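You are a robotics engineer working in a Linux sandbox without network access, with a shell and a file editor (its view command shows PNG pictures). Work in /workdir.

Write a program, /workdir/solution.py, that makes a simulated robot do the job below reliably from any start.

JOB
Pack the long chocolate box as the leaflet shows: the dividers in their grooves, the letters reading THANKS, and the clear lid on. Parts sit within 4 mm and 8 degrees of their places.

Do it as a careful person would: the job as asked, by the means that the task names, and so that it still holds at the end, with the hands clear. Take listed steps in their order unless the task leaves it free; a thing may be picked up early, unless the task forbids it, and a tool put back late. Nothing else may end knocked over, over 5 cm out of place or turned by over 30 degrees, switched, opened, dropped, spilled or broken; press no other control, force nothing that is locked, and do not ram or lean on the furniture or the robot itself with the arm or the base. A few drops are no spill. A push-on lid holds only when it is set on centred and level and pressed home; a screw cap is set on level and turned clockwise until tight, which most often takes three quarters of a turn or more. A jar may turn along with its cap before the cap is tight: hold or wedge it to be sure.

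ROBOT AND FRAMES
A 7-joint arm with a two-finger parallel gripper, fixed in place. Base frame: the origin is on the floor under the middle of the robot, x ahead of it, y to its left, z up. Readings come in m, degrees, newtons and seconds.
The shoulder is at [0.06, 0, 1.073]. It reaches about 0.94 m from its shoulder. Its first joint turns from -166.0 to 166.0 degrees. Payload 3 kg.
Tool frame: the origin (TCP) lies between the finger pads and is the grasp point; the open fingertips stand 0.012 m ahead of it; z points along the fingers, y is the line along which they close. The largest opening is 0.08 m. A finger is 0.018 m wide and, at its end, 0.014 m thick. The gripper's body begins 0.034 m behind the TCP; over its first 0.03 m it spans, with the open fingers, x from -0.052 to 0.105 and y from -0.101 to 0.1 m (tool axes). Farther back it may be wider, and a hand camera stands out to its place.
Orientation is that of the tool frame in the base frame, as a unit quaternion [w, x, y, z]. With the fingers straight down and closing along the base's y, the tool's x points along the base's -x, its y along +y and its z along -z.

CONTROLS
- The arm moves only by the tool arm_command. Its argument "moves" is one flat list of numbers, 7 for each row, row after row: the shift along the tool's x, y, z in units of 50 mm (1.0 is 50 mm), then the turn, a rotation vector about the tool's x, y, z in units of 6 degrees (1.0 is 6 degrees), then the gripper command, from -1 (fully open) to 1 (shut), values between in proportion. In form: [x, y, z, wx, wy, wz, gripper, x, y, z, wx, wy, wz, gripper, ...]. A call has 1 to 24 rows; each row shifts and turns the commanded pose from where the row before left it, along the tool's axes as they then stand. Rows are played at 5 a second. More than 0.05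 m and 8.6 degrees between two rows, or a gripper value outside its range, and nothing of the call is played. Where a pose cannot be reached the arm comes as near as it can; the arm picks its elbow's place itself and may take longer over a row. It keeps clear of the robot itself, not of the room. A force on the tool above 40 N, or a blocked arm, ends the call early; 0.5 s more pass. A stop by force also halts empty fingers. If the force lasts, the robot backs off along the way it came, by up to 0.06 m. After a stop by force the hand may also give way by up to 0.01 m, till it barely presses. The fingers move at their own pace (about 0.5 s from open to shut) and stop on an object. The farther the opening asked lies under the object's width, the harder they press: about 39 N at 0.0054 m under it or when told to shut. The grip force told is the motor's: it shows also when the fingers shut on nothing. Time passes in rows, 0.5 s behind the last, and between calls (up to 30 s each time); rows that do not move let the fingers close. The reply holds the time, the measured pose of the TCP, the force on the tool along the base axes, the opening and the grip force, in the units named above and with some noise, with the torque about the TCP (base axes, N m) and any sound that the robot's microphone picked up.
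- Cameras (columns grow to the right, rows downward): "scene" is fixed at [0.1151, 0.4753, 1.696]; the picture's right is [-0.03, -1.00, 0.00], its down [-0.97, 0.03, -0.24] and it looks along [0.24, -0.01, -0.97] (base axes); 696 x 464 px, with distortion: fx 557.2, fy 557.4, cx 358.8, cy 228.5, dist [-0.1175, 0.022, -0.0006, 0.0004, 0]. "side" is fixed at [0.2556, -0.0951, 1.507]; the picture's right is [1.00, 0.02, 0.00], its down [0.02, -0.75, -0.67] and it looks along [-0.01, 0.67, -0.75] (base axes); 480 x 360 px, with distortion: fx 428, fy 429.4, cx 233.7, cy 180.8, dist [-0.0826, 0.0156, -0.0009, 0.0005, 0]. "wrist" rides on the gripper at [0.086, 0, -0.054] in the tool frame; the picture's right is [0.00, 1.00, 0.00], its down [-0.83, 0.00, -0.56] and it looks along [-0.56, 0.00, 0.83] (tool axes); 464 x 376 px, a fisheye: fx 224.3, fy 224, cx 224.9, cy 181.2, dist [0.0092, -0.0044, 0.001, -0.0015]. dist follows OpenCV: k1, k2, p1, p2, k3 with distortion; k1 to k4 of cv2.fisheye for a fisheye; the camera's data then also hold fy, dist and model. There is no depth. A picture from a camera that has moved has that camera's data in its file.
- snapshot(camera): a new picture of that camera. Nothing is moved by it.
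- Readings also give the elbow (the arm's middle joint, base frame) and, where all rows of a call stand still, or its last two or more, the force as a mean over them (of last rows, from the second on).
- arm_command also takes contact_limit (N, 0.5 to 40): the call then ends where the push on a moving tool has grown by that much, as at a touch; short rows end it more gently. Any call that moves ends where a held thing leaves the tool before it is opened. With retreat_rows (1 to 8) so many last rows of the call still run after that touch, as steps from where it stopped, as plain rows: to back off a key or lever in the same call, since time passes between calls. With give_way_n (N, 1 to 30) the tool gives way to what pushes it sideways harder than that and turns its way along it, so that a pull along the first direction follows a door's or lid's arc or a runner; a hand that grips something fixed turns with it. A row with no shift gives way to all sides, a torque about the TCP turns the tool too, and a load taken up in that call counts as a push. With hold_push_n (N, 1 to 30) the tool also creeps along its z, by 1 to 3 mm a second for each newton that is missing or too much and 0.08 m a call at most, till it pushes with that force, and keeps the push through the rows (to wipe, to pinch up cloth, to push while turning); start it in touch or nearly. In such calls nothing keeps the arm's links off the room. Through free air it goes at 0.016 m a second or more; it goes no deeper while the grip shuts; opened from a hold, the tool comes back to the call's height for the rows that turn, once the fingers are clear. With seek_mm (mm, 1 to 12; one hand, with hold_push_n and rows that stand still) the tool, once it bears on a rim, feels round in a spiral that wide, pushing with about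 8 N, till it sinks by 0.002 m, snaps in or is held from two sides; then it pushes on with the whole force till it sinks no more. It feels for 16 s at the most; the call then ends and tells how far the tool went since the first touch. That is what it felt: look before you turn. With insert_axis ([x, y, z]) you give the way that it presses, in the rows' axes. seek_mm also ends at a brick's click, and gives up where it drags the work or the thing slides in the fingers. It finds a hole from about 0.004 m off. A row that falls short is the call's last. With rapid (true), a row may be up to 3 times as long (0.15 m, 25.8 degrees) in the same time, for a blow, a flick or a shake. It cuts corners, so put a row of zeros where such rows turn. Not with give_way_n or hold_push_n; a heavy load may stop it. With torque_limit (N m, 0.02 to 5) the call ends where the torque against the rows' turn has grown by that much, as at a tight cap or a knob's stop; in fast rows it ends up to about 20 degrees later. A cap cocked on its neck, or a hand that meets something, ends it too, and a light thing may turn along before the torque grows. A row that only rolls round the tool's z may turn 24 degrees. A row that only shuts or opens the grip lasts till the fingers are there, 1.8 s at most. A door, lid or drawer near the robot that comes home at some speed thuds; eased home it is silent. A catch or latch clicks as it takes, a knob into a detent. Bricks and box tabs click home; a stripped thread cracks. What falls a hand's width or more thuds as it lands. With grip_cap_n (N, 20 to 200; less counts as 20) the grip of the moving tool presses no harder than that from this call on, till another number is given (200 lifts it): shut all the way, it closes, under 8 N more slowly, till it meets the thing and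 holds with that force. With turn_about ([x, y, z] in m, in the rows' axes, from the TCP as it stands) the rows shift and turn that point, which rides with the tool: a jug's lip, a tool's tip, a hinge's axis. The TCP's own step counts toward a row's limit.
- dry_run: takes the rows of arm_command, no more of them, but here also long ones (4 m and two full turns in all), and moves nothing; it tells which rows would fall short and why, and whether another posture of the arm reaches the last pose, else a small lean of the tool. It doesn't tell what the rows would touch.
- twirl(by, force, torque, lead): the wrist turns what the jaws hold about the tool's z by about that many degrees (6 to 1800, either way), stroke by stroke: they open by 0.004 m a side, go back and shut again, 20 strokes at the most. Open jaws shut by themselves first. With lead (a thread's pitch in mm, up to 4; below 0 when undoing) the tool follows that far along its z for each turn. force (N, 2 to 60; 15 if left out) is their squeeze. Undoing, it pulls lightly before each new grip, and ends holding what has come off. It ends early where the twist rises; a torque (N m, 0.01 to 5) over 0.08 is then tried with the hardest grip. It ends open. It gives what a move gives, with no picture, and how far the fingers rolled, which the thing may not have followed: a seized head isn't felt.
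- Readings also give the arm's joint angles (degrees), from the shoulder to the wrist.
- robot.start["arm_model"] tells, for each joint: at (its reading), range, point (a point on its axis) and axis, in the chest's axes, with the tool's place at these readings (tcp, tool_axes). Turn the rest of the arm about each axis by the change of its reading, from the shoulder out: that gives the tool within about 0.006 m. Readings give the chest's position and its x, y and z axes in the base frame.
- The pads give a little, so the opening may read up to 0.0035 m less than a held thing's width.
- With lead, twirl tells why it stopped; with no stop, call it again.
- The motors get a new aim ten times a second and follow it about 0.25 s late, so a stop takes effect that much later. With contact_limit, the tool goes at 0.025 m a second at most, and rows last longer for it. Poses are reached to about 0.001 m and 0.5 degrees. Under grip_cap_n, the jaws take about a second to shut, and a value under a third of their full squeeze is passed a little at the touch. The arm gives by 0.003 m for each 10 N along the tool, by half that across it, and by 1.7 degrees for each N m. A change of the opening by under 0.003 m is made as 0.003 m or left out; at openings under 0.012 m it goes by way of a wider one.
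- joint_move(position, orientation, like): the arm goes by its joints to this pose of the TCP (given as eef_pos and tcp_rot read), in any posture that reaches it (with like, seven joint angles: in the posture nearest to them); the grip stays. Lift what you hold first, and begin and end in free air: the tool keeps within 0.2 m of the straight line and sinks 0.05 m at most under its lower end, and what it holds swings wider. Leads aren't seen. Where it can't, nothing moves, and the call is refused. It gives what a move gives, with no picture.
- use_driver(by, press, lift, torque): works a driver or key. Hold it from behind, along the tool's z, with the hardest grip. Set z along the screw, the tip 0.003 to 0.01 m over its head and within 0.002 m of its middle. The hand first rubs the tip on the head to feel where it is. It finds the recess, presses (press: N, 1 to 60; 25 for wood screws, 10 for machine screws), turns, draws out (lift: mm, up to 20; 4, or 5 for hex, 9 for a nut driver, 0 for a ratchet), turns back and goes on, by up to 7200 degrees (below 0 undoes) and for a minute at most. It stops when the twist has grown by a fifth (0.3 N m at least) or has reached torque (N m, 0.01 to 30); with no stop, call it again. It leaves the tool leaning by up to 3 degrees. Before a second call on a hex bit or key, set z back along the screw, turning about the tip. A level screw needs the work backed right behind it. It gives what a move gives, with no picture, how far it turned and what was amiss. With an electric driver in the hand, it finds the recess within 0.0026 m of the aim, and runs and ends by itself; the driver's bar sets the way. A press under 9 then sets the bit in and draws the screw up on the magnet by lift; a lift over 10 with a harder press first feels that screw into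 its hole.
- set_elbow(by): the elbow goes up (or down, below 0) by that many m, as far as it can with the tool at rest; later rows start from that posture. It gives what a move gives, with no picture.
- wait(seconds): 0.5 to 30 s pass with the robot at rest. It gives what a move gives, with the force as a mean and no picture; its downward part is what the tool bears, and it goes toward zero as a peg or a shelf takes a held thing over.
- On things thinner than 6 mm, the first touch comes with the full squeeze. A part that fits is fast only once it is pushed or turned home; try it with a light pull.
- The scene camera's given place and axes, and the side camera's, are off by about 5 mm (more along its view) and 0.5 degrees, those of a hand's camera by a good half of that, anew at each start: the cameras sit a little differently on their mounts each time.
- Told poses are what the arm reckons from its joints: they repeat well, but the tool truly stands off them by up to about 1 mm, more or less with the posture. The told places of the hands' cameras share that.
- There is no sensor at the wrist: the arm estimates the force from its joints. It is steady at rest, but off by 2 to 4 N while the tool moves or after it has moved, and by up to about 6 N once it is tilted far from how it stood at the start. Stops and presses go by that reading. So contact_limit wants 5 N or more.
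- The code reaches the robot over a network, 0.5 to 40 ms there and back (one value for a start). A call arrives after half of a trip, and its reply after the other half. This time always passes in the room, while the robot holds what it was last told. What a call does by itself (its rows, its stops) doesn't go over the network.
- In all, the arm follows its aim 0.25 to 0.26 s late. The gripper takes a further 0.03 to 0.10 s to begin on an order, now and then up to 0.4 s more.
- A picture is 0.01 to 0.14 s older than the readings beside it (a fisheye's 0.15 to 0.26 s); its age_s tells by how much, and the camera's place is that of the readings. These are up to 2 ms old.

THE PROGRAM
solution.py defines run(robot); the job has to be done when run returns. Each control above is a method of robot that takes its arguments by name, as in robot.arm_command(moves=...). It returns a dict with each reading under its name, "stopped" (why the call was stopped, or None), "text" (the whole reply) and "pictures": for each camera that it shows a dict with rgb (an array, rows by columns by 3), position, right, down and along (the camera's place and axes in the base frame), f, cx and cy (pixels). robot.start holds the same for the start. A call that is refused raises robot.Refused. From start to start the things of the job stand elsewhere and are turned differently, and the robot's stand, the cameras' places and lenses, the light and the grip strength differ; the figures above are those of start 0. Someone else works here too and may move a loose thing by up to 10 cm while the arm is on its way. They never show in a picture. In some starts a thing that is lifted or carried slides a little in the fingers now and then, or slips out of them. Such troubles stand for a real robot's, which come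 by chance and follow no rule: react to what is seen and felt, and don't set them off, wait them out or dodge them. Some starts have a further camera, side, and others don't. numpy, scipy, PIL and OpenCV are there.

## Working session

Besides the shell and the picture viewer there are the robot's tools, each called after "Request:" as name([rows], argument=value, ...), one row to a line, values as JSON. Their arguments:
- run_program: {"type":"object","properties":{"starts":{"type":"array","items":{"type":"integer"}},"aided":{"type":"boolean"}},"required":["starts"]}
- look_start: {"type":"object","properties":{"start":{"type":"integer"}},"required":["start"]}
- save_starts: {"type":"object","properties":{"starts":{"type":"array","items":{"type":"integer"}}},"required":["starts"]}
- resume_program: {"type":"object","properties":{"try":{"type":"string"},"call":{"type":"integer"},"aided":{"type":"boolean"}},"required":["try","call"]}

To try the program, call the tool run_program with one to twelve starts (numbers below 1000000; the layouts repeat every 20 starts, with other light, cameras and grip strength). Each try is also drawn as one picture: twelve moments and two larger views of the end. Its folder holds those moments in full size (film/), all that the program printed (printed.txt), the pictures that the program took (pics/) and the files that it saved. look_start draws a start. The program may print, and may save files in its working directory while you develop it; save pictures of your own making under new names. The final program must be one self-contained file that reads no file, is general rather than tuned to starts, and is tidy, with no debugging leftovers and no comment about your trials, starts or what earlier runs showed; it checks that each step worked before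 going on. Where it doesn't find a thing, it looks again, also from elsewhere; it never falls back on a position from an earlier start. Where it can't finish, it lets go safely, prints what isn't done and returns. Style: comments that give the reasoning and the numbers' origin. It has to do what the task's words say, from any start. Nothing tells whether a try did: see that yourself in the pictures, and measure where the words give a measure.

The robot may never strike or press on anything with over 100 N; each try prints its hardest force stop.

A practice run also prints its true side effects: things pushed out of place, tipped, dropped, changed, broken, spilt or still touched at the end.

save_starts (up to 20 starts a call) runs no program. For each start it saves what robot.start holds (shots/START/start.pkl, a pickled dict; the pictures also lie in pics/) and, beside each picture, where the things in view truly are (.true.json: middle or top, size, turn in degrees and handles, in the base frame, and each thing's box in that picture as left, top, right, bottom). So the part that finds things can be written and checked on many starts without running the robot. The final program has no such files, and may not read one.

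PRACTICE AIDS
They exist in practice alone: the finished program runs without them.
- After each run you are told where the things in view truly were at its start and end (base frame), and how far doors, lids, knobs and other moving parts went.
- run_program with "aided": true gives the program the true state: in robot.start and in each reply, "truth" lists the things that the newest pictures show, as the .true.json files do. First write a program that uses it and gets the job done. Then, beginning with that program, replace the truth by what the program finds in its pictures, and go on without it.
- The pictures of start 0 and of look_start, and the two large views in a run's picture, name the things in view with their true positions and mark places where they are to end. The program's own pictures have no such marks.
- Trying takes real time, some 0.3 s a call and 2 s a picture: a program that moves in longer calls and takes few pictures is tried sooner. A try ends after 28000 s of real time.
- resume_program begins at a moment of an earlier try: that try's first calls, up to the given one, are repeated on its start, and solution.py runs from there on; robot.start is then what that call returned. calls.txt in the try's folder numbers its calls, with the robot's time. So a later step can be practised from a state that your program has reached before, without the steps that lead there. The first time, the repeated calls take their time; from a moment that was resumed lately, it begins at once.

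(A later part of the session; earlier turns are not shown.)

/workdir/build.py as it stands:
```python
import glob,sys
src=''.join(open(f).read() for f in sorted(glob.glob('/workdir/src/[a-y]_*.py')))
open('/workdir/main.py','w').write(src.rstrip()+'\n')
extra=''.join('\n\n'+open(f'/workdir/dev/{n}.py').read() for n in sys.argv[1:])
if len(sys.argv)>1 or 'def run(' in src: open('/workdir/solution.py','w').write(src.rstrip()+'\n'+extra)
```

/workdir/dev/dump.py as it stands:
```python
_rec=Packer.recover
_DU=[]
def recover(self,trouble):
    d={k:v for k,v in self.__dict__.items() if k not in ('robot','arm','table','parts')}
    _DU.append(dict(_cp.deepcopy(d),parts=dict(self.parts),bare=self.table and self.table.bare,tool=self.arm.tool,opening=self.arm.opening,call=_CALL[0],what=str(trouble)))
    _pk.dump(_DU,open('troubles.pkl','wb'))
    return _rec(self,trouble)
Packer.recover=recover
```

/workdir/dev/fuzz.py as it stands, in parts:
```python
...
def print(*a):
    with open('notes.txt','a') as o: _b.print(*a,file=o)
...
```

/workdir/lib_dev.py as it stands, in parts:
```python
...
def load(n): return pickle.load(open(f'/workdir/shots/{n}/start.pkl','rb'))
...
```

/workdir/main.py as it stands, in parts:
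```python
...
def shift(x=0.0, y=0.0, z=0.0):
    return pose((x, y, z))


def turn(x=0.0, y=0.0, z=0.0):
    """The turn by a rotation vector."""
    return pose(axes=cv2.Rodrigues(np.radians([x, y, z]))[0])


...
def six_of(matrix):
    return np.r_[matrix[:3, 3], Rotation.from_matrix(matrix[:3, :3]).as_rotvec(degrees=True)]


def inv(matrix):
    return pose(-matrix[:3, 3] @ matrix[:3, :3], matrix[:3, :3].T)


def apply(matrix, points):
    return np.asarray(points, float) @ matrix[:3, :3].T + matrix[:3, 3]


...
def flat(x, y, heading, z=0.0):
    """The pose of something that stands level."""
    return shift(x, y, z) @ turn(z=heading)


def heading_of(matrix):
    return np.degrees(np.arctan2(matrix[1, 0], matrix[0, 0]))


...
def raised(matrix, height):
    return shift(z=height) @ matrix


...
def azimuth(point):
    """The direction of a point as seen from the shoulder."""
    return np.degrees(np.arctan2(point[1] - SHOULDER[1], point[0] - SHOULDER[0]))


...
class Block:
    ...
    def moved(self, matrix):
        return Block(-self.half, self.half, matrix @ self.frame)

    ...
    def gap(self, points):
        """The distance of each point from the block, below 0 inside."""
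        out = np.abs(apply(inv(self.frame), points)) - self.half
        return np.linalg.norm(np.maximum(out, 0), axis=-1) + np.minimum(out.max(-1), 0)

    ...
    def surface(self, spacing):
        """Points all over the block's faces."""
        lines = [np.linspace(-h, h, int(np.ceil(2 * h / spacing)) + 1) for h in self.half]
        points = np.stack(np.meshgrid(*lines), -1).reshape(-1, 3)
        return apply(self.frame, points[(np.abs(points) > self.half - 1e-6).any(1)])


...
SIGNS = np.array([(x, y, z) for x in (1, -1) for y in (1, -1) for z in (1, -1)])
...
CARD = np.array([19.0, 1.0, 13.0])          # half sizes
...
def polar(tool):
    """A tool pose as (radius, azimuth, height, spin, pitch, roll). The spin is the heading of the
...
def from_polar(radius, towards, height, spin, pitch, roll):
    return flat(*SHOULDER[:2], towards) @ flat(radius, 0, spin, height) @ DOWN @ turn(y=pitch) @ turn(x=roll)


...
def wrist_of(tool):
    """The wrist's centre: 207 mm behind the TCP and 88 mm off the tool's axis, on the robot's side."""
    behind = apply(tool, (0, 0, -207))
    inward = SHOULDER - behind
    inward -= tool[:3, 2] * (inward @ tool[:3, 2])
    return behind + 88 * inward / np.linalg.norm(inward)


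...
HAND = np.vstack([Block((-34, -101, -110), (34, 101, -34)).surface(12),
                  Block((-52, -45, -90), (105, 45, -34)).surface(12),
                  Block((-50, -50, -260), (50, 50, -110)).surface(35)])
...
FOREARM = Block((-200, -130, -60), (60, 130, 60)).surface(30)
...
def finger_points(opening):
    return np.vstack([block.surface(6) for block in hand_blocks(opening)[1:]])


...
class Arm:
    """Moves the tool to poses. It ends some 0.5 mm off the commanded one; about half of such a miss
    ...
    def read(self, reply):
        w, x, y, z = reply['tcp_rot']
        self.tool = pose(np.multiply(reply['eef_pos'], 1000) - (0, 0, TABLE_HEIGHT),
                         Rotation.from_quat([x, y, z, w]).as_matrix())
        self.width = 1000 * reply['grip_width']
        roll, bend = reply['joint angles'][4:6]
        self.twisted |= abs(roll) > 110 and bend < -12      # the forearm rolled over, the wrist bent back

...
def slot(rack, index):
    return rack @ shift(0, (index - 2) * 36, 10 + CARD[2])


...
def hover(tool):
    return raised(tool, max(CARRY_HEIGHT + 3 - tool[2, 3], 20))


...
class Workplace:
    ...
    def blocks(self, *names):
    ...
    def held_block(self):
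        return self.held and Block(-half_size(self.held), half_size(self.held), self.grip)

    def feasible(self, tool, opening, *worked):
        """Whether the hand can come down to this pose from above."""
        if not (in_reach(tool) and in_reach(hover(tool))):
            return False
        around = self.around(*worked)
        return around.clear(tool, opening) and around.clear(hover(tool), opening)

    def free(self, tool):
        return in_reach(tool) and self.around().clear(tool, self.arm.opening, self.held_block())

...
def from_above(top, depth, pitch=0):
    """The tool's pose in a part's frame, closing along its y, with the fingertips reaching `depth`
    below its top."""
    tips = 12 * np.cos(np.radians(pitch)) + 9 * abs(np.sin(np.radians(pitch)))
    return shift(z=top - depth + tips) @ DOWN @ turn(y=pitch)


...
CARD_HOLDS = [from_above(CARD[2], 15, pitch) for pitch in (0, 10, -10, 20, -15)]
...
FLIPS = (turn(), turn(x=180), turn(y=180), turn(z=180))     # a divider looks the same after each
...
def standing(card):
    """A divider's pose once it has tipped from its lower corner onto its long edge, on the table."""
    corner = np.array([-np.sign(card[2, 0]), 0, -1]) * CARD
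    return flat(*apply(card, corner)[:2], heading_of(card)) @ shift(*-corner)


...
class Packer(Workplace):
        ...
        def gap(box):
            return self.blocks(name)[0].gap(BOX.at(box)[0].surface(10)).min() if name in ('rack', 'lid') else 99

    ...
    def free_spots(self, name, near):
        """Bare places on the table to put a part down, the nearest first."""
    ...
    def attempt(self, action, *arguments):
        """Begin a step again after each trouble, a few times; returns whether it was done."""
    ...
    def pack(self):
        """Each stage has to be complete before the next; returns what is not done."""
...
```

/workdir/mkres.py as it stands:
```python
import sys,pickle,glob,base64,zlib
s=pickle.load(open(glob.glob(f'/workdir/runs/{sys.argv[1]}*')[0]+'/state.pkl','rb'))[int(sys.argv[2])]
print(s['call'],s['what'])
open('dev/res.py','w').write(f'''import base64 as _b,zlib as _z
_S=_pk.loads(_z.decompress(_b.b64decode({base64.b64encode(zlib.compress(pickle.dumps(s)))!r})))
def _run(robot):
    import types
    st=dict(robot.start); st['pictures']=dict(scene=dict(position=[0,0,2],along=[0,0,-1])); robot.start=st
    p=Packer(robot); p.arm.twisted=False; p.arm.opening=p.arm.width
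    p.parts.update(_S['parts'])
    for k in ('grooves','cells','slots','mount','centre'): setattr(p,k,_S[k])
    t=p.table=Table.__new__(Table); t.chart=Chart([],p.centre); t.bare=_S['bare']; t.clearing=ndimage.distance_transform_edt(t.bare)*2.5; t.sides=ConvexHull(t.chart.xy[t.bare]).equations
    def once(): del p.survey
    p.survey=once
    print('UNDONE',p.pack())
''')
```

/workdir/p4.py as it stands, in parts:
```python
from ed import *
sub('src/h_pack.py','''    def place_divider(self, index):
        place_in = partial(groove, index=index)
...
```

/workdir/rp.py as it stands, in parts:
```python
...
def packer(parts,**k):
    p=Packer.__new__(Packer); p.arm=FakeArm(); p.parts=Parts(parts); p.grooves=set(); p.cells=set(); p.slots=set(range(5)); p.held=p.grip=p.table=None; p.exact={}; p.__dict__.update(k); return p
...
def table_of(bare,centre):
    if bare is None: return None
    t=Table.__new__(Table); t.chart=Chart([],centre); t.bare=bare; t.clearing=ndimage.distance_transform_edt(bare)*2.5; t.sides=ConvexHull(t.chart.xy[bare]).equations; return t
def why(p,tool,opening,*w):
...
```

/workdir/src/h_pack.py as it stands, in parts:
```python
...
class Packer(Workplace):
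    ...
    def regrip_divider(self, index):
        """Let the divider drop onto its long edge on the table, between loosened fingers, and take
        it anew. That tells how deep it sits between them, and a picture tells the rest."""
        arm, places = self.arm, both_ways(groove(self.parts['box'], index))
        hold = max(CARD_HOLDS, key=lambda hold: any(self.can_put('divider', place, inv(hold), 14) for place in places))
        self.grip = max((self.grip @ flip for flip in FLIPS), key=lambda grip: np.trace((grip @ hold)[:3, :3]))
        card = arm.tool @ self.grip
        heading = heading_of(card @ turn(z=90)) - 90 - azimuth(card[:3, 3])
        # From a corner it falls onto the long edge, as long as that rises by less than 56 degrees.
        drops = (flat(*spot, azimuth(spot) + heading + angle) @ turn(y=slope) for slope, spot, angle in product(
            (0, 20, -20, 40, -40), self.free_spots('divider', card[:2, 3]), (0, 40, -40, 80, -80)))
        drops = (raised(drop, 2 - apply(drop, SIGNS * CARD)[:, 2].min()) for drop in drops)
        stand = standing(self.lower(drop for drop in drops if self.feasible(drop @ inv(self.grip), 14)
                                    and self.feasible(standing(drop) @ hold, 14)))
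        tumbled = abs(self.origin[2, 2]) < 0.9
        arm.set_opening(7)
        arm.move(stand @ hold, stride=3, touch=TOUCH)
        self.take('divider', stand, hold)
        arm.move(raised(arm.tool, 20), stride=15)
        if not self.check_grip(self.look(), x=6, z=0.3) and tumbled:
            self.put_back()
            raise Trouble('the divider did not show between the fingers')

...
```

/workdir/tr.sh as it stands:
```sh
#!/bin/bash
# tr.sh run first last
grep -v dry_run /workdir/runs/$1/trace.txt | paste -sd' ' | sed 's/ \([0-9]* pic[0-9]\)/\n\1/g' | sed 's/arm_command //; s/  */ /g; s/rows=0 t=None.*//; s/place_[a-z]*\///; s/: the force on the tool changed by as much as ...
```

Request:
run_program(starts=[534,549])

```text
start 534: the program ran to its end; ended at 474 s after 394 calls; force stops 0; side effects: none; picture: runs/078_start534/film.png
truly, at the start (base frame, m): long chocolate box middle [0.32, 0.639, 0.729], turned 123.0 degrees; card divider middle [0.103, 0.727, 0.743], turned -57.0 degrees; card divider middle [0.133, 0.747, 0.743], turned -57.0 degrees; card divider middle [0.163, 0.767, 0.743], turned -57.0 degrees; card divider middle [0.193, 0.786, 0.743], turned -57.0 degrees; card divider middle [0.223, 0.806, 0.743], turned -57.0 degrees; pink letter chocolate middle [0.611, 0.508, 0.732], turned 105.0 degrees; yellow letter chocolate middle [0.192, 0.58, 0.732], turned 107.0 degrees; green letter chocolate middle [0.39, 0.399, 0.739], turned -14.0 degrees; blue letter chocolate middle [0.25, 0.484, 0.732], turned -56.0 degrees; orange letter chocolate middle [0.304, 0.422, 0.732], turned -168.0 degrees; purple letter chocolate middle [0.475, 0.561, 0.732], turned -2.0 degrees; clear chocolate box lid middle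 [0.428, 0.698, 0.736], turned -46.0 degrees
truly, at the end (base frame, m): long chocolate box middle [0.322, 0.637, 0.729], turned 123.0 degrees; card divider middle [0.283, 0.696, 0.737], turned -147.0 degrees; card divider middle [0.303, 0.667, 0.737], turned -147.0 degrees; card divider middle [0.322, 0.637, 0.737], turned -147.0 degrees; card divider middle [0.342, 0.607, 0.737], turned -147.0 degrees; card divider middle [0.362, 0.577, 0.737], turned -147.0 degrees; pink letter chocolate middle [0.274, 0.711, 0.736], turned -57.0 degrees; yellow letter chocolate middle [0.293, 0.682, 0.736], turned 123.0 degrees; green letter chocolate middle [0.313, 0.651, 0.736], turned -58.0 degrees; blue letter chocolate middle [0.332, 0.621, 0.736], turned -57.0 degrees; orange letter chocolate middle [0.352, 0.592, 0.736], turned -57.0 degrees; purple letter chocolate middle [0.371, 0.561, 0.736], turned -55.0 degrees; clear chocolate box lid middle [0.322, 0.637, 0.74], turned -57.0 degrees; divider rack middle [0.161, 0.766, 0.729], turned -57.0 degrees; setting board middle [0.502, 0.439, 0.724], turned -45.0 degrees; chocolate leaflet middle [0.51, 0.82, 0.853], turned -44.0 degrees
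truly, parts that move: top small-parts cabinet drawer slides from 0 (shut) to 315 (open) mm: 0 at the start, 0 to 0 on the way, 0 at the end
Trouble: the K is not to be seen.
The box is packed.

start 549: the program ran to its end; ended at 530 s after 431 calls; force stops 0; side effects: none; picture: runs/078_start549/film.png
truly, at the start (base frame, m): long chocolate box middle [0.254, 0.562, 0.729], turned -51.0 degrees; card divider middle [0.021, 0.622, 0.743], turned -61.0 degrees; card divider middle [0.052, 0.639, 0.743], turned -61.0 degrees; card divider middle [0.084, 0.656, 0.743], turned -61.0 degrees; card divider middle [0.115, 0.674, 0.743], turned -61.0 degrees; card divider middle [0.147, 0.691, 0.743], turned -61.0 degrees; pink letter chocolate middle [0.631, 0.562, 0.732], turned 58.0 degrees; yellow letter chocolate middle [0.15, 0.459, 0.732], turned -134.0 degrees; green letter chocolate middle [0.484, 0.472, 0.74], turned 132.0 degrees; blue letter chocolate middle [0.277, 0.319, 0.732], turned 69.0 degrees; orange letter chocolate middle [0.231, 0.389, 0.732], turned 27.0 degrees; purple letter chocolate middle [0.441, 0.443, 0.74], turned 95.0 degrees; clear chocolate box lid middle [0.315, 0.629, 0.736], turned -40.0 degrees; setting board middle [0.452, 0.378, 0.724], turned -52.0 degrees; sealed wafer carton middle [0.754, 0.165, 0.791], turned -59.0 degrees
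truly, at the end (base frame, m): long chocolate box middle [0.257, 0.563, 0.729], turned -50.0 degrees; card divider middle [0.212, 0.618, 0.737], turned -140.0 degrees; card divider middle [0.234, 0.591, 0.737], turned -140.0 degrees; card divider middle [0.257, 0.563, 0.737], turned -140.0 degrees; card divider middle [0.28, 0.536, 0.737], turned -140.0 degrees; card divider middle [0.303, 0.509, 0.737], turned -140.0 degrees; pink letter chocolate middle [0.2, 0.632, 0.736], turned -50.0 degrees; yellow letter chocolate middle [0.223, 0.605, 0.736], turned -49.0 degrees; green letter chocolate middle [0.247, 0.577, 0.736], turned -50.0 degrees; blue letter chocolate middle [0.269, 0.55, 0.736], turned 130.0 degrees; orange letter chocolate middle [0.292, 0.524, 0.736], turned -51.0 degrees; purple letter chocolate middle [0.315, 0.495, 0.736], turned 130.0 degrees; clear chocolate box lid middle [0.257, 0.564, 0.74], turned -50.0 degrees; divider rack middle [0.083, 0.656, 0.729], turned -61.0 degrees; setting board middle [0.452, 0.378, 0.724], turned -52.0 degrees; chocolate leaflet middle [0.406, 0.767, 0.853], turned -49.0 degrees
truly, parts that move: top small-parts cabinet drawer slides from 0 (shut) to 315 (open) mm: 0 at the start, 0 to 0 on the way, 0 at the end
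Trouble: the lid is not to be seen.
The box is packed.
```

```bash
cd /workdir && python mkres.py 078_start534 1 && python - <<'EOF'
s=open('dev/res.py').read()
s=s.replace("    print('UNDONE',p.pack())","""    src=min(p.slots,key=lambda i: polar(slot(p.parts['rack'],i))[0]); p.slots.remove(src)
    p.origin=slot(p.parts['rack'],src); p.hold=CARD_HOLDS[0]; p.grip=inv(p.hold)
    p.parts['divider']=flat(*p.arm.tool[:2,3],heading_of(p.arm.tool),CARD[2])
    print('DONE',p.attempt(p.place_divider,0))""")
open('dev/res.py','w').write(s)
EOF
python build.py log lidlog dump res; ./tr.sh 078_start549 372 400 | grep "slide"
```

```text
23 ('place_divider', 0)
376 pic78 fetch_lid/free_lid/slide/slide/descend rows=4 t=456.1 p=[0.3162, 0.6297, 0.7905] f=[2.2, -1.4, -1.2] w=0.0502 J5=[50, 47, 20, 94, -22, 42, 31] miss [-0.2 0.4 -0.5 0.3 -0. -0.1]
377 pic78 fetch_lid/free_lid/slide/slide/descend rows=6 t=457.9 p=[0.3164, 0.6296, 0.7658] f=[-0.2, 0.8, -0.8] w=0.0502 J5=[51, 50, 19, 93, -22, 40, 31] miss [-0.3 0.2 0.2 -0.3 0. -0.1]
378 pic78 fetch_lid/free_lid/slide/slide rows=11 t=460.1 p=[0.3167, 0.63, 0.7646] f=[0.0, 1.2, -0.3] w=0.0502 J5=[51, 50, 19, 93, -22, 40, 31] stopped in row 9 TOUCH miss [-0.8 0.2 -4.6 -0.1 -0. -0.1]
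379 pic78 fetch_lid/free_lid/slide/slide rows=24 t=465.4 p=[0.2485, 0.6838, 0.7643] f=[1.4, -0.5, 2.1] w=0.0503 J5=[59, 55, 19, 84, -22, 45, 36] 
380 pic78 fetch_lid/free_lid/slide/slide rows=8 t=467.6 p=[0.2305, 0.6994, 0.7654] f=[1.0, 0.0, -1.2] w=0.0502 J5=[61, 56, 19, 81, -22, 46, 38] miss [ 0.2 0.1 0.6 -0.1 -0. -0.2]
381 pic78 fetch_lid/free_lid/slide/slide/lift rows=3 t=468.7 p=[0.2314, 0.6986, 0.7951] f=[1.0, 0.8, -2.2] w=0.0502 J5=[61, 53, 20, 82, -21, 48, 37] miss [ 0. -1.2 -0.1 -0.2 0.1 0. ]
```

Request:
resume_program(try="077_start534", call=38)

```text
start 534: the program crashed; ended at 95 s after 32 calls; force stops 0; side effects: ch divider1 is still touched; picture: runs/079_start534/film.png
truly, at the start (base frame, m): long chocolate box middle [0.32, 0.639, 0.729], turned 123.0 degrees; card divider middle [0.103, 0.727, 0.743], turned -57.0 degrees; card divider middle [0.133, 0.747, 0.743], turned -57.0 degrees; card divider middle [0.163, 0.767, 0.743], turned -57.0 degrees; card divider middle [0.193, 0.786, 0.743], turned -57.0 degrees; card divider middle [0.223, 0.806, 0.743], turned -57.0 degrees; pink letter chocolate middle [0.611, 0.508, 0.732], turned 105.0 degrees; yellow letter chocolate middle [0.192, 0.58, 0.732], turned 107.0 degrees; green letter chocolate middle [0.39, 0.399, 0.739], turned -14.0 degrees; blue letter chocolate middle [0.25, 0.484, 0.732], turned -56.0 degrees; orange letter chocolate middle [0.304, 0.422, 0.732], turned -168.0 degrees; purple letter chocolate middle [0.475, 0.561, 0.732], turned -2.0 degrees; clear chocolate box lid middle [0.428, 0.698, 0.736], turned -46.0 degrees
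truly, at the end (base frame, m): long chocolate box middle [0.32, 0.639, 0.729], turned 123.0 degrees; card divider middle [0.337, 0.736, 0.777], turned -74.0 degrees; card divider middle [0.133, 0.747, 0.743], turned -57.0 degrees; card divider middle [0.163, 0.767, 0.743], turned -57.0 degrees; card divider middle [0.193, 0.786, 0.743], turned -57.0 degrees; card divider middle [0.223, 0.806, 0.743], turned -57.0 degrees; pink letter chocolate middle [0.611, 0.508, 0.732], turned 105.0 degrees; yellow letter chocolate middle [0.192, 0.58, 0.732], turned 107.0 degrees; green letter chocolate middle [0.39, 0.399, 0.739], turned -14.0 degrees; blue letter chocolate middle [0.25, 0.484, 0.732], turned -56.0 degrees; orange letter chocolate middle [0.304, 0.422, 0.732], turned -168.0 degrees; purple letter chocolate middle [0.475, 0.561, 0.732], turned -2.0 degrees; clear chocolate box lid middle [0.428, 0.698, 0.736], turned -46.0 degrees; divider rack middle [0.163, 0.767, 0.729], turned -57.0 degrees; chocolate leaflet middle [0.51, 0.82, 0.853], turned -44.0 degrees; setting board middle [0.502, 0.439, 0.724], turned -45.0 degrees
Trouble: there is no free way to set the divider down.
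Traceback (most recent call last):
  File "solution.py", line 2534, in run
    try: _run(_R(robot))
         ~~~~^^^^^^^^^^^
  File "solution.py", line 2572, in _run
    print('DONE',p.attempt(p.place_divider,0))
                 ~~~~~~~~~^^^^^^^^^^^^^^^^^^^
  File "solution.py", line 2519, in attempt
    return _att(self,action,*a)
  File "solution.py", line 2458, in attempt
    self.recover(last)
    ~~~~~~~~~~~~^^^^^^
  File "solution.py", line 2553, in recover
    _pk.dump(_DU,open('troubles.pkl','wb'))
    ~~~~~~~~^^^^^^^^^^^^^^^^^^^^^^^^^^^^^^^
AttributeError: Can't get local object '_run.<locals>.once'
```

```bash
cd /workdir && sed -i "s/('robot','arm','table','parts')/('robot','arm','table','parts','survey')/" dev/dump.py && python build.py log lidlog dump res
```

```text
(no output)
```

Request:
resume_program(try="077_start534", call=38)

```text
start 534: the program ran to its end; ended at 110 s after 37 calls; force stops 0; side effects: none; picture: runs/080_start534/film.png
truly, at the start (base frame, m): long chocolate box middle [0.32, 0.639, 0.729], turned 123.0 degrees; card divider middle [0.103, 0.727, 0.743], turned -57.0 degrees; card divider middle [0.133, 0.747, 0.743], turned -57.0 degrees; card divider middle [0.163, 0.767, 0.743], turned -57.0 degrees; card divider middle [0.193, 0.786, 0.743], turned -57.0 degrees; card divider middle [0.223, 0.806, 0.743], turned -57.0 degrees; pink letter chocolate middle [0.611, 0.508, 0.732], turned 105.0 degrees; yellow letter chocolate middle [0.192, 0.58, 0.732], turned 107.0 degrees; green letter chocolate middle [0.39, 0.399, 0.739], turned -14.0 degrees; blue letter chocolate middle [0.25, 0.484, 0.732], turned -56.0 degrees; orange letter chocolate middle [0.304, 0.422, 0.732], turned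 -168.0 degrees; purple letter chocolate middle [0.475, 0.561, 0.732], turned -2.0 degrees; clear chocolate box lid middle [0.428, 0.698, 0.736], turned -46.0 degrees
truly, at the end (base frame, m): long chocolate box middle [0.32, 0.639, 0.729], turned 123.0 degrees; card divider middle [0.337, 0.736, 0.739], turned 120.0 degrees; card divider middle [0.133, 0.747, 0.743], turned -57.0 degrees; card divider middle [0.163, 0.767, 0.743], turned -57.0 degrees; card divider middle [0.193, 0.786, 0.743], turned -57.0 degrees; card divider middle [0.223, 0.806, 0.743], turned -57.0 degrees; pink letter chocolate middle [0.611, 0.508, 0.732], turned 105.0 degrees; yellow letter chocolate middle [0.192, 0.58, 0.732], turned 107.0 degrees; green letter chocolate middle [0.39, 0.399, 0.739], turned -14.0 degrees; blue letter chocolate middle [0.25, 0.484, 0.732], turned -56.0 degrees; orange letter chocolate middle [0.304, 0.422, 0.732], turned -168.0 degrees; purple letter chocolate middle [0.475, 0.561, 0.732], turned -2.0 degrees; clear chocolate box lid middle [0.428, 0.698, 0.736], turned -46.0 degrees; divider rack middle [0.163, 0.767, 0.729], turned -57.0 degrees; chocolate leaflet middle [0.51, 0.82, 0.853], turned -44.0 degrees; setting board middle [0.502, 0.439, 0.724], turned -45.0 degrees
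Trouble: there is no free way to set the divider down.
Trouble: there is no free way to set the divider down.
Trouble: there is no free way to set the divider down.
Trouble: there is no free way to set the divider down.
Trouble: there is no free way to set the divider down.
Trouble: there is no free way to set the divider down.
Trouble: there is no free way to set the divider down.
Trouble: there is no free way to set the divider down.
Trouble: there is no free way to set the divider down.
Trouble: there is no free way to set the divider down.
DONE False
```

```bash
cd /workdir && ./tr.sh 080_start534 24 40; cat >> rp.py <<'EOF'
def trouble(d,i=0):
    s=dict(pickle.load(open(sorted(glob.glob(f'/workdir/runs/{d}*'))[0]+'/troubles.pkl','rb'))[i])
    p=packer(s.pop('parts'),**s); a=p.arm=Arm.__new__(Arm); a.tool=a.origin=s['tool']; a.opening=s['opening']; a.twisted=False; p.table=table_of(s['bare'],s['centre']); return p
def leafgap(p,t,opening):
    pts=apply(t,np.vstack([HAND,finger_points(opening)])); wr=wrist_of(t); fa=apply(flat(*wr[:2],azimuth(wr),wr[2]),FOREARM)
    return [round(min(b.gap(q).min() for b in p.blocks('leaflet')),1) for q in (pts,fa)]
EOF
cat > t3.py <<'EOF'
from rp import *
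p=trouble('080_start534'); t=p.arm.tool
print(p.what,polar(t).round(1),'free',p.free(t),why(p,t,0),leafgap(p,t,0))
print('planned',polar(hover(p.origin@p.hold)).round(1),leafgap(p,hover(p.origin@p.hold),0),leafgap(p,p.origin@p.hold,0))
print('held z',p.held_block().moved(t).surface(10)[:,2].min())
for h in (25,65,145,255): print(h,p.free(raised(t,h)),leafgap(p,raised(t,h),0))
print(six_of(p.grip).round(1), six_of(t@p.grip).round(1))
card=t@p.grip
print('spots',np.round(p.free_spots('divider',card[:2,3])))
heading = heading_of(card @ turn(z=90)) - 90 - azimuth(card[:3, 3])
from collections import Counter
for slope in (0,20,-20,40,-40):
    c=Counter()
    for spot,angle in product(p.free_spots('divider', card[:2, 3]), (0, 40, -40, 80, -80)):
        d=flat(*spot, azimuth(spot) + heading + angle) @ turn(y=slope); d=raised(d, 2 - apply(d, SIGNS * CARD)[:, 2].min())
        c[(why(p,d@inv(p.grip),14),why(p,standing(d)@CARD_HOLDS[0],14))]+=1
    print(slope,polar(d@inv(p.grip)).round(),c)
EOF
python t3.py
```

```text
24 pic7 fetch_fallen_divider/measure_divider/divider_near/close_views/look_from/go rows=5 t=76.4 p=[0.2866, 0.7384, 0.8098] f=[-0.6, 0.1, -2.2] w=0.08 J5=[73, 61, 0, 62, 0, 58, 4] miss [0.2 0.3 0.2 0.3 0. 0.2]
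25 pic8 snapshot fetch_fallen_divider/measure_divider/divider_near/close_views/look_from 
26 pic8 fetch_fallen_divider/go_and_pick/set_opening rows=2 t=90.4 p=[0.2869, 0.7383, 0.8098] f=[-0.5, 0.1, -2.2] w=0.019 J5=[73, 61, 0, 62, 0, 58, 4] 
28 pic8 fetch_fallen_divider/go_and_pick/go rows=7 t=93.1 p=[0.3304, 0.7295, 0.7945] f=[-0.9, 0.9, -3.3] w=0.019 J5=[73, 65, -6, 57, 6, 58, 37] miss [ 0.6 -0.1 0.5 -0.1 0.2 -0.3]
29 pic8 fetch_fallen_divider/go_and_pick/pick/descend rows=3 t=94.2 p=[0.3305, 0.7301, 0.7793] f=[-0.4, 0.5, -2.9] w=0.019 J5=[73, 67, -5, 56, 6, 58, 37] miss [ 0.2 0.4 -0.6 -0.1 0.2 -0.3]
30 pic8 fetch_fallen_divider/go_and_pick/pick/descend rows=6 t=95.9 p=[0.3306, 0.7299, 0.7543] f=[1.1, -0.6, -2.6] w=0.019 J5=[72, 70, -5, 53, 6, 57, 37] miss [0.2 0.2 0.4 0.1 0.1 0.2]
31 pic8 fetch_fallen_divider/go_and_pick/pick/take/set_opening rows=2 t=98.0 p=[0.3305, 0.73, 0.7544] f=[1.6, -0.7, -2.4] w=0.0015 J5=[72, 70, -5, 53, 6, 57, 37] 
32 pic8 fetch_fallen_divider/go_and_pick/lift rows=4 t=99.3 p=[0.3308, 0.7301, 0.7948] f=[0.2, -2.3, -1.4] w=0.0015 J5=[73, 65, -5, 57, 6, 59, 37] miss [-0.3 -0.1 0.2 0. 0. 0. ]
33 pic8 let_go/put_back rows=21 t=105.0 p=[0.3302, 0.7308, 0.7541] f=[0.3, 0.1, 0.2] w=0.0015 J5=[72, 70, -5, 53, 6, 57, 38] stopped in row 17 TOUCH miss [ 0.2 0.9 -19.1 0. -0.1 0. ]
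34 pic8 let_go/put_back/release/set_opening rows=2 t=106.1 p=[0.3306, 0.7297, 0.754] f=[0.8, 1.1, 0.3] w=0.0145 J5=[72, 70, -5, 53, 6, 57, 37] 
35 pic8 let_go/put_back/release/lift rows=4 t=107.4 p=[0.3309, 0.729, 0.7945] f=[-1.0, -1.8, -4.1] w=0.0145 J5=[72, 64, -5, 58, 5, 58, 37] miss [ 0.1 -0.8 0.5 -0.1 -0. -0. ]
36 pic8 let_go/release/set_opening rows=2 t=108.5 p=[0.3309, 0.729, 0.7946] f=[-1.0, -1.9, -4.2] w=0.0265 J5=[72, 64, -5, 58, 5, 58, 37] 
37 pic8 let_go/release/lift rows=3 t=109.6 p=[0.3312, 0.7283, 0.8145] f=[-1.4, 0.0, -1.8] w=0.0265 J5=[72, 62, -5, 59, 5, 59, 37] miss [ 0.1 -0.8 0.1 0. 0. 0. ]
there is no free way to set the divider down [778.7  69.6  74.8 140.6   0.3   0.1] free True  [np.float64(79.7), np.float64(160.8)]
planned [778.5  69.6  75.  140.8  -0.   -0. ] [np.float64(80.2), np.float64(161.6)] [np.float64(62.0), np.float64(143.3)]
held z 37.97129773726223
25 True [np.float64(91.0), np.float64(172.1)]
65 True [np.float64(109.2), np.float64(190.3)]
145 True [np.float64(145.5), np.float64(226.6)]
255 False [np.float64(195.8), np.float64(293.4)]
[ -10.3   -0.    17.7 -127.8   -0.   126.7] [ 339.7  735.3   57.  -110.   -29.8 -110.5]
spots [[119. 609.]
 [219. 649.]
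 [159. 649.]
 [ 79. 649.]
 [419. 309.]
 [ 39. 689.]
 [ -1. 729.]
 [ 19. 789.]
 [ 99. 829.]
 [-41. 769.]
 [139. 869.]
 [ 39. 849.]
 [659. 589.]
 [-21. 829.]]
0 [842.  97.   5.  60. -89.  -0.] Counter({('body+edge+reach+tips', ''): 13, ('body+rack+reach+tips', 'reach'): 11, ('body+reach+tips', 'reach'): 11, ('body+edge+tips', ''): 4, ('body+rack+tips', 'reach'): 4, ('H+N+body+reach+tips', ''): 2, ('H+K+N+body+box+reach+tips', ''): 2, ('H+body+edge+reach+tips', ''): 2, ('body+edge+tips', 'reach'): 2, ('body+edge+reach+tips', 'reach'): 2, ('H+K+N+body+reach+tips', ''): 1, ('H+body+edge+rack+reach+tips', ''): 1, ('body+rack+tips', ''): 1, ('body+edge+rack+tips', ''): 1, ('K+body+edge+reach+tips', ''): 1, ('A+K+N+body+tips', ''): 1, ('A+K+body+reach+tips', 'reach'): 1, ('H+N+body+rack+reach+tips', ''): 1, ('H+body+rack+reach+tips', ''): 1, ('H+body+rack+tips', 'reach'): 1, ('H+body+rack+tips', ''): 1, ('body+edge+rack+tips', 'reach'): 1, ('S+T+body+leaflet+lid+tips', 'leaflet+reach'): 1, ('S+T+body+reach+tips', 'leaflet+reach'): 1, ('body+leaflet+lid+reach+tips', 'leaflet+reach'): 1, ('T+body+edge+tips', 'leaflet+reach'): 1, ('body+leaflet+reach+tips', 'leaflet+reach'): 1})
20 [ 840.   96.    5.  240.  -71. -180.] Counter({('body+rack+reach+tips', 'reach'): 14, ('body+edge+reach+tips', ''): 11, ('body+reach+tips', 'reach'): 10, ('H+body+edge+reach+tips', ''): 4, ('body+edge+tips', ''): 3, ('body+edge+reach+tips', 'reach'): 3, ('body+box+rack+reach+tips', 'reach'): 3, ('H+N+body+reach+tips', ''): 2, ('H+K+N+body+reach+tips', ''): 1, ('H+body+edge+rack+reach+tips', ''): 1, ('H+body+rack+tips', ''): 1, ('H+N+body+box+reach+tips', ''): 1, ('body+edge+rack+tips', ''): 1, ('H+K+N+body+box+reach+tips', ''): 1, ('A+K+body+edge+reach+tips', ''): 1, ('A+K+N+body+tips', ''): 1, ('A+K+body+box+tips',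 'reach'): 1, ('H+N+body+rack+reach+tips', ''): 1, ('body+edge+rack+reach+tips', ''): 1, ('H+body+rack+reach+tips', ''): 1, ('body+edge+tips', 'reach'): 1, ('H+body+rack+reach+tips', 'reach'): 1, ('body+rack+reach+tips', ''): 1, ('T+body+box+leaflet+lid+reach+tips', 'leaflet+reach'): 1, ('S+T+body+reach+tips', 'leaflet+reach'): 1, ('body+leaflet+lid+reach+tips', 'leaflet+reach'): 1, ('T+body+edge+reach+tips', 'leaflet+reach'): 1, ('body+leaflet+reach+tips', 'leaflet+reach'): 1})
-20 [843.  97.  17.  60. -69.  -0.] Counter({('body+edge+reach', ''): 12, ('body+reach', 'reach'): 12, ('body+edge', ''): 7, ('body+rack+reach', 'reach'): 7, ('body+rack', 'reach'): 6, ('body+rack', ''): 4, ('H+N+body+reach', ''): 2, ('H+body+edge+reach', ''): 2, ('H+N+body+box+reach', ''): 2, ('H+body+reach', ''): 2, ('H+N+body+edge+reach', ''): 1, ('body+edge+rack', ''): 1, ('K+body+edge+reach', ''): 1, ('A+K+body', ''): 1, ('A+K+body+reach', 'reach'): 1, ('body+rack+reach', ''): 1, ('body+edge+rack', 'reach'): 1, ('S+T+body+leaflet+lid', 'leaflet+reach'): 1, ('S+T+body+reach', 'leaflet+reach'): 1, ('body+leaflet+lid+reach', 'leaflet+reach'): 1, ('T+body+edge', 'leaflet+reach'): 1, ('body+leaflet+reach', 'leaflet+reach'): 1, ('body+edge', 'reach'): 1, ('body+edge+reach', 'reach'): 1})
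40 [837.  96.   5. 241. -51. 180.] Counter({('body+rack+reach+tips', 'reach'): 17, ('body+edge+reach+tips', ''): 10, ('body+reach+tips', 'reach'): 9, ('body+edge+tips', ''): 4, ('body+rack+reach+tips', ''): 4, ('body+edge+reach+tips', 'reach'): 4, ('H+body+edge+reach+tips', ''): 2, ('H+N+body+reach+tips', ''): 2, ('H+N+body+box+reach+tips', ''): 2, ('H+body+reach+tips', ''): 2, ('H+body+rack+tips', ''): 1, ('H+body+rack+reach+tips', ''): 1, ('H+body+edge+tips', ''): 1, ('A+K+body+edge+reach+tips', ''): 1, ('A+K+body+tips', ''): 1, ('A+K+body+tips', 'reach'): 1, ('body+edge+rack+reach+tips', ''): 1, ('body+rack+tips', 'reach'): 1, ('body+box+rack+reach+tips', 'reach'): 1, ('S+T+body+leaflet+lid+reach+tips', 'leaflet+reach'): 1, ('T+body+leaflet+reach+tips', 'leaflet+reach'): 1, ('T+body+leaflet+lid+reach+tips', 'leaflet+reach'): 1, ('T+body+reach+tips', 'leaflet+reach'): 1, ('body+leaflet+reach+tips', 'leaflet+reach'): 1})
-40 [843.  97.  28.  60. -49.  -0.] Counter({('body+edge', ''): 14, ('body+reach', 'reach'): 13, ('body+rack', 'reach'): 9, ('body+edge+reach', ''): 6, ('body+rack', ''): 4, ('H+body', ''): 3, ('body', ''): 3, ('H+N+body', ''): 2, ('body+rack+reach', 'reach'): 2, ('H+body+edge+reach', ''): 2, ('body', 'reach'): 2, ('T+body', 'leaflet+reach'): 2, ('H+N+body+reach', ''): 1, ('A+K+body', ''): 1, ('A+body+reach', 'reach'): 1, ('T+body+leaflet+lid', 'leaflet+reach'): 1, ('body+leaflet+lid+reach', 'leaflet+reach'): 1, ('body+leaflet+reach', 'leaflet+reach'): 1, ('body+edge', 'reach'): 1, ('body+edge+reach', 'reach'): 1})
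```

```bash
cd /workdir && grep -n "^def standing" -A12 main.py; grep -n "^CARD = " main.py; grep -n "^def from_above" -A6 main.py; sed -n 60,75p rp.py; cat > t4.py <<'EOF'
from rp import *
from collections import Counter
p=trouble('080_start534'); t=p.arm.tool
def count(p,t,grip,slopes):
    hold=CARD_HOLDS[0]
    grip=max((grip@f for f in FLIPS),key=lambda g:np.trace((g@hold)[:3,:3]))
    card=t@grip
    heading = heading_of(card @ turn(z=90)) - 90 - azimuth(card[:3, 3])
    for slope,spot,angle in product(slopes,p.spots,(0, 40, -40, 80, -80)):
        d=flat(*spot, azimuth(spot) + heading + angle) @ turn(y=slope); d=raised(d, 2 - apply(d, SIGNS * CARD)[:, 2].min())
        if p.feasible(d@inv(grip),14) and p.feasible(standing(d)@hold,14): return slope
p.spots=p.free_spots('divider',t[:2,3])
S=[s+f for s in (0,20,-20,40,-40,48,-48) for f in (0,180)]
print(count(p,t,p.grip,S))
for spin in (140,200,270,340):
  tt=from_polar(*polar(t)[:3],spin,0,0)
  for along in (0,10,-10):
    out=[]
    for a in range(-90,90,10):
        c=turn(y=a); top=apply(c,SIGNS*CARD)[:,2].max()
        out.append(count(p,tt,inv(shift(along)@from_above(top,13 if along==0 else 9,0))@c,S))
    print(spin,along,out)
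EOF
python t4.py
```

```text
1758:def standing(card):
1759-    """A divider's pose once it has tipped from its lower corner onto its long edge, on the table."""
1760-    corner = np.array([-np.sign(card[2, 0]), 0, -1]) * CARD
1761-    return flat(*apply(card, corner)[:2], heading_of(card)) @ shift(*-corner)
1762-
1763-
1764-def span(name, hold):
1765-    """A part's width between the pads."""
1766-    return 2 * np.abs(hold[:3, 1]) @ half_size(name)
1767-
1768-
1769-def effort(pick, put):
1770-    """Less is better: little turning of the wrist, well away from its stops."""
454:CARD = np.array([19.0, 1.0, 13.0])          # half sizes
1703:def from_above(top, depth, pitch=0):
1704-    """The tool's pose in a part's frame, closing along its y, with the fingertips reaching `depth`
1705-    below its top."""
1706-    tips = 12 * np.cos(np.radians(pitch)) + 9 * abs(np.sin(np.radians(pitch)))
1707-    return shift(z=top - depth + tips) @ DOWN @ turn(y=pitch)
1708-
1709-
        try:
            if len(state(d,None))>1: state(d,1); L[int(d.split('start')[1])%20]=d
        except Exception: pass
    return dict(sorted(L.items()))
def trouble(d,i=0):
    s=dict(pickle.load(open(sorted(glob.glob(f'/workdir/runs/{d}*'))[0]+'/troubles.pkl','rb'))[i])
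    p=packer(s.pop('parts'),**s); a=p.arm=Arm.__new__(Arm); a.tool=a.origin=s['tool']; a.opening=s['opening']; a.twisted=False; p.table=table_of(s['bare'],s['centre']); return p
def leafgap(p,t,opening):
    pts=apply(t,np.vstack([HAND,finger_points(opening)])); wr=wrist_of(t); fa=apply(flat(*wr[:2],azimuth(wr),wr[2]),FOREARM)
    return [round(min(b.gap(q).min() for b in p.blocks('leaflet')),1) for q in (pts,fa)]
220
140 0 [220, 220, -40, -40, -20, -20, 0, 0, 0, 0, 0, 0, 0, 0, 0, 20, 20, 40]
140 10 [220, 220, -40, -40, -20, -20, 0, 0, 0, 0, 0, 0, 0, 0, 0, 0, 20, 20]
140 -10 [220, -40, -40, -40, -20, -20, 0, 0, 0, 0, 0, 0, 0, 0, 0, 20, 20, 40]
200 0 [220, 220, -40, -40, -20, -20, 0, 0, 0, 0, 0, 0, 0, 0, 0, 20, 20, 40]
200 10 [220, 220, -40, -40, -20, -20, 0, 0, 0, 0, 0, 0, 0, 0, 0, 0, 20, 20]
200 -10 [220, -40, -40, -40, -20, -20, 0, 0, 0, 0, 0, 0, 0, 0, 0, 20, 20, 40]
270 0 [220, 220, -40, -40, -20, -20, 0, 0, 0, 0, 0, 0, 0, 0, 0, 20, 20, 40]
270 10 [220, 220, -40, -40, -20, -20, 0, 0, 0, 0, 0, 0, 0, 0, 0, 20, 20, 20]
270 -10 [220, -40, -40, -40, -20, -20, 0, 0, 0, 0, 0, 0, 0, 0, 20, 20, 20, 40]
340 0 [228, -48, -40, -40, -20, -20, 0, 0, 0, 0, 0, 0, 0, 0, 0, 20, 20, 40]
340 10 [220, 228, -40, -40, -20, -20, 0, 0, 0, 0, 0, 0, 0, 0, 0, 20, 20, 40]
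340 -10 [228, -40, -40, -40, -20, -20, 0, 0, 0, 0, 0, 0, 0, 0, 20, 20, 40, 40]/workdir/main.py:1392: UserWarning: Gimbal lock detected. Setting third angle to zero since it is not possible to uniquely determine all angles.
  if not (in_reach(tool) and in_reach(hover(tool))):
/workdir/main.py:1127: RuntimeWarning: invalid value encountered in arccos
  dip = np.degrees(np.arccos(tool[:3, 2] @ flat(0, 0, towards)[:3, 0]))
```

```bash
cd /workdir && python - <<'EOF'
p='src/h_pack.py'; s=open(p).read()
def sub(old,new):
    global s
    assert s.count(old)==1,old; s=s.replace(old,new)
sub("""    corner = np.array([-np.sign(card[2, 0]), 0, -1]) * CARD
""","""    card = card @ turn(y=180 * (card[2, 2] < 0))
    corner = np.array([-np.sign(card[2, 0]), 0, -1]) * CARD
""")
sub("""        # From a corner it falls onto the long edge, as long as that rises by less than 56 degrees.
        drops = (flat(*spot, azimuth(spot) + heading + angle) @ turn(y=slope) for slope, spot, angle in product(
            (0, 20, -20, 40, -40), self.free_spots('divider', card[:2, 3]), (0, 40, -40, 80, -80)))
""","""        # From a corner it falls onto either long edge, as long as that rises by less than 56 degrees.
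        slopes = [slope + over for slope in (0, 20, -20, 40, -40, 48, -48) for over in (0, 180)]
        drops = (flat(*spot, azimuth(spot) + heading + angle) @ turn(y=slope) for slope, spot, angle in product(
            slopes, self.free_spots('divider', card[:2, 3]), (0, 40, -40, 80, -80)))
""")
open(p,'w').write(s)
EOF
python build.py log lidlog dump res
```

```text
(no output)
```

Request:
resume_program(try="077_start534", call=38)

```text
start 534: the program ran to its end; ended at 127 s after 57 calls; force stops 0; side effects: none; picture: runs/081_start534/film.png
truly, at the start (base frame, m): long chocolate box middle [0.32, 0.639, 0.729], turned 123.0 degrees; card divider middle [0.103, 0.727, 0.743], turned -57.0 degrees; card divider middle [0.133, 0.747, 0.743], turned -57.0 degrees; card divider middle [0.163, 0.767, 0.743], turned -57.0 degrees; card divider middle [0.193, 0.786, 0.743], turned -57.0 degrees; card divider middle [0.223, 0.806, 0.743], turned -57.0 degrees; pink letter chocolate middle [0.611, 0.508, 0.732], turned 105.0 degrees; yellow letter chocolate middle [0.192, 0.58, 0.732], turned 107.0 degrees; green letter chocolate middle [0.39, 0.399, 0.739], turned -14.0 degrees; blue letter chocolate middle [0.25, 0.484, 0.732], turned -56.0 degrees; orange letter chocolate middle [0.304, 0.422, 0.732], turned -168.0 degrees; purple letter chocolate middle [0.475, 0.561, 0.732], turned -2.0 degrees; clear chocolate box lid middle [0.428, 0.698, 0.736], turned -46.0 degrees
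truly, at the end (base frame, m): long chocolate box middle [0.323, 0.641, 0.729], turned 122.0 degrees; card divider middle [0.286, 0.701, 0.737], turned 32.0 degrees; card divider middle [0.133, 0.747, 0.743], turned -57.0 degrees; card divider middle [0.163, 0.767, 0.743], turned -57.0 degrees; card divider middle [0.193, 0.786, 0.743], turned -57.0 degrees; card divider middle [0.223, 0.806, 0.743], turned -57.0 degrees; pink letter chocolate middle [0.611, 0.508, 0.732], turned 105.0 degrees; yellow letter chocolate middle [0.192, 0.58, 0.732], turned 107.0 degrees; green letter chocolate middle [0.39, 0.399, 0.739], turned -14.0 degrees; blue letter chocolate middle [0.25, 0.484, 0.732], turned -56.0 degrees; orange letter chocolate middle [0.304, 0.422, 0.732], turned -168.0 degrees; purple letter chocolate middle [0.475, 0.561, 0.732], turned -2.0 degrees; clear chocolate box lid middle [0.428, 0.698, 0.736], turned -46.0 degrees; divider rack middle [0.163, 0.767, 0.729], turned -57.0 degrees; chocolate leaflet middle [0.51, 0.82, 0.853], turned -44.0 degrees; setting board middle [0.502, 0.439, 0.724], turned -45.0 degrees
truly, parts that move: top small-parts cabinet drawer slides from 0 (shut) to 315 (open) mm: 0 at the start, 0 to 0 on the way, 0 at the end
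DONE True
```

```bash
cd /workdir && ./tr.sh 081_start534 26 140
```

```text
26 pic8 fetch_fallen_divider/go_and_pick/set_opening rows=2 t=89.1 p=[0.2866, 0.7378, 0.81] f=[-1.4, -0.3, -1.9] w=0.019 J5=[73, 61, 0, 62, 0, 57, 4] 
28 pic8 fetch_fallen_divider/go_and_pick/go rows=7 t=91.1 p=[0.3306, 0.7287, 0.7949] f=[-1.1, -0.3, -3.8] w=0.019 J5=[73, 64, -6, 58, 6, 58, 36] miss [ 0.3 0. 0.1 -0.1 0.2 0.2]
29 pic8 fetch_fallen_divider/go_and_pick/pick/descend rows=3 t=92.2 p=[0.3313, 0.7292, 0.7813] f=[0.2, -0.4, -2.7] w=0.019 J5=[73, 66, -5, 56, 6, 58, 36] miss [-0.5 0.1 -0. -0.1 0.2 0. ]
30 pic8 fetch_fallen_divider/go_and_pick/pick/descend rows=6 t=93.9 p=[0.331, 0.7292, 0.7574] f=[-0.1, 0.1, -2.7] w=0.019 J5=[72, 69, -5, 54, 6, 57, 36] miss [-0.3 0.2 -0.1 -0.1 0.2 0. ]
31 pic8 fetch_fallen_divider/go_and_pick/pick/take/set_opening rows=2 t=96.1 p=[0.3312, 0.7291, 0.7575] f=[0.4, 0.2, -1.6] w=0.0013 J5=[73, 69, -5, 55, 6, 56, 36] 
32 pic8 fetch_fallen_divider/go_and_pick/lift rows=4 t=97.4 p=[0.3315, 0.729, 0.7952] f=[0.4, 1.2, -4.0] w=0.0013 J5=[73, 64, -5, 58, 6, 58, 36] miss [-0.2 -0.2 -0.2 0. 0. 0. ]
34 pic8 regrip_divider/lower/go rows=13 t=100.8 p=[0.1256, 0.6146, 0.7949] f=[-1.2, -0.8, -2.6] w=0.0014 J5=[71, 65, 8, 58, 16, 101, 28] miss [-0.2 -0.8 -0.1 -0. -0.4 0.1]
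35 pic8 regrip_divider/lower rows=2 t=101.7 p=[0.1245, 0.6143, 0.7766] f=[0.2, -0.9, -1.7] w=0.0014 J5=[71, 68, 8, 57, 16, 100, 28] miss [ 0. -0.2 1. -0.1 0.2 -0.2]
36 pic8 regrip_divider/lower rows=6 t=103.4 p=[0.125, 0.6147, 0.7632] f=[1.4, -2.1, -3.4] w=0.0014 J5=[72, 70, 8, 55, 16, 100, 28] miss [ 0.1 -0.3 0.2 0. -0.2 0.1]
37 pic8 regrip_divider/set_opening rows=2 t=104.5 p=[0.125, 0.6147, 0.7632] f=[1.4, -2.1, -3.5] w=0.0067 J5=[72, 70, 8, 55, 16, 100, 28] 
38 pic8 regrip_divider rows=18 t=108.8 p=[0.1279, 0.6182, 0.7425] f=[-0.2, 1.5, -3.2] w=0.0067 J5=[88, 44, -4, 108, 5, 29, 34] miss [ 0.4 0. 0.5 0.4 0. -0.3]
39 pic8 regrip_divider/take/set_opening rows=2 t=109.7 p=[0.1279, 0.6182, 0.7425] f=[-0.2, 1.5, -2.8] w=0.0016 J5=[88, 44, -4, 108, 5, 29, 34] 
40 pic8 regrip_divider rows=3 t=110.8 p=[0.1281, 0.6183, 0.762] f=[-2.4, 0.3, -4.2] w=0.0016 J5=[88, 41, -4, 109, 5, 31, 34] miss [-0.2 -0.1 0.5 0. 0. 0. ]
41 pic9 snapshot regrip_divider 
43 pic9 insert/lo/go rows=10 t=113.4 p=[0.3243, 0.7249, 0.7952] f=[-0.6, -0.1, -2.9] w=0.0016 J5=[74, 63, -6, 61, 7, 57, 34] miss [-0. 0. -0.2 -0. 0.1 0.1]
44 pic10 snapshot insert/lo 
46 pic10 insert rows=4 t=115.0 p=[0.2855, 0.6993, 0.7774] f=[0.3, -2.3, -1.6] w=0.0016 J5=[72, 63, -2, 62, 10, 65, 33] miss [ 0.3 0.1 0.2 -0. -0.2 -0. ]
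47 pic10 insert rows=2 t=115.9 p=[0.2858, 0.6993, 0.7697] f=[0.3, -2.5, -2.0] w=0.0016 J5=[72, 64, -2, 61, 10, 65, 33] miss [ 0.1 -0.1 -0.1 -0. -0.2 -0. ]
48 pic11 snapshot insert 
49 pic11 insert rows=23 t=121.2 p=[0.2859, 0.6999, 0.7462] f=[0.1, -0.5, -1.3] w=0.0016 J5=[78, 60, -8, 74, 9, 46, 36] miss [-0.4 0.2 -0.1 -0. 0.1 -0.2]
50 pic11 insert/release/set_opening rows=2 t=122.3 p=[0.2859, 0.6999, 0.7463] f=[0.2, -0.5, -1.4] w=0.0136 J5=[78, 60, -8, 74, 9, 46, 36] 
51 pic11 insert/release/lift rows=5 t=123.8 p=[0.286, 0.6992, 0.7944] f=[0.4, -0.4, -3.8] w=0.0136 J5=[78, 54, -8, 77, 8, 49, 36] miss [ 0.3 -0.6 0.6 0. 0. 0. ]
53 pic11 lo/go rows=3 t=124.9 p=[0.352, 0.6874, 0.795] f=[-0.9, -1.7, -3.2] w=0.0136 J5=[72, 57, -8, 73, 8, 51, 31] miss [ 0.3 -0. 0. 0. -0. -0. ]
54 pic12 snapshot lo 
56 pic12 lo/go rows=5 t=126.5 p=[0.2829, 0.7505, 0.7957] f=[-1.2, 0.6, -2.9] w=0.0136 J5=[77, 66, -7, 54, 7, 60, 39] miss [ 0.4 0.1 -0.7 0. -0.1 0. ]
57 pic13 snapshot lo 
```

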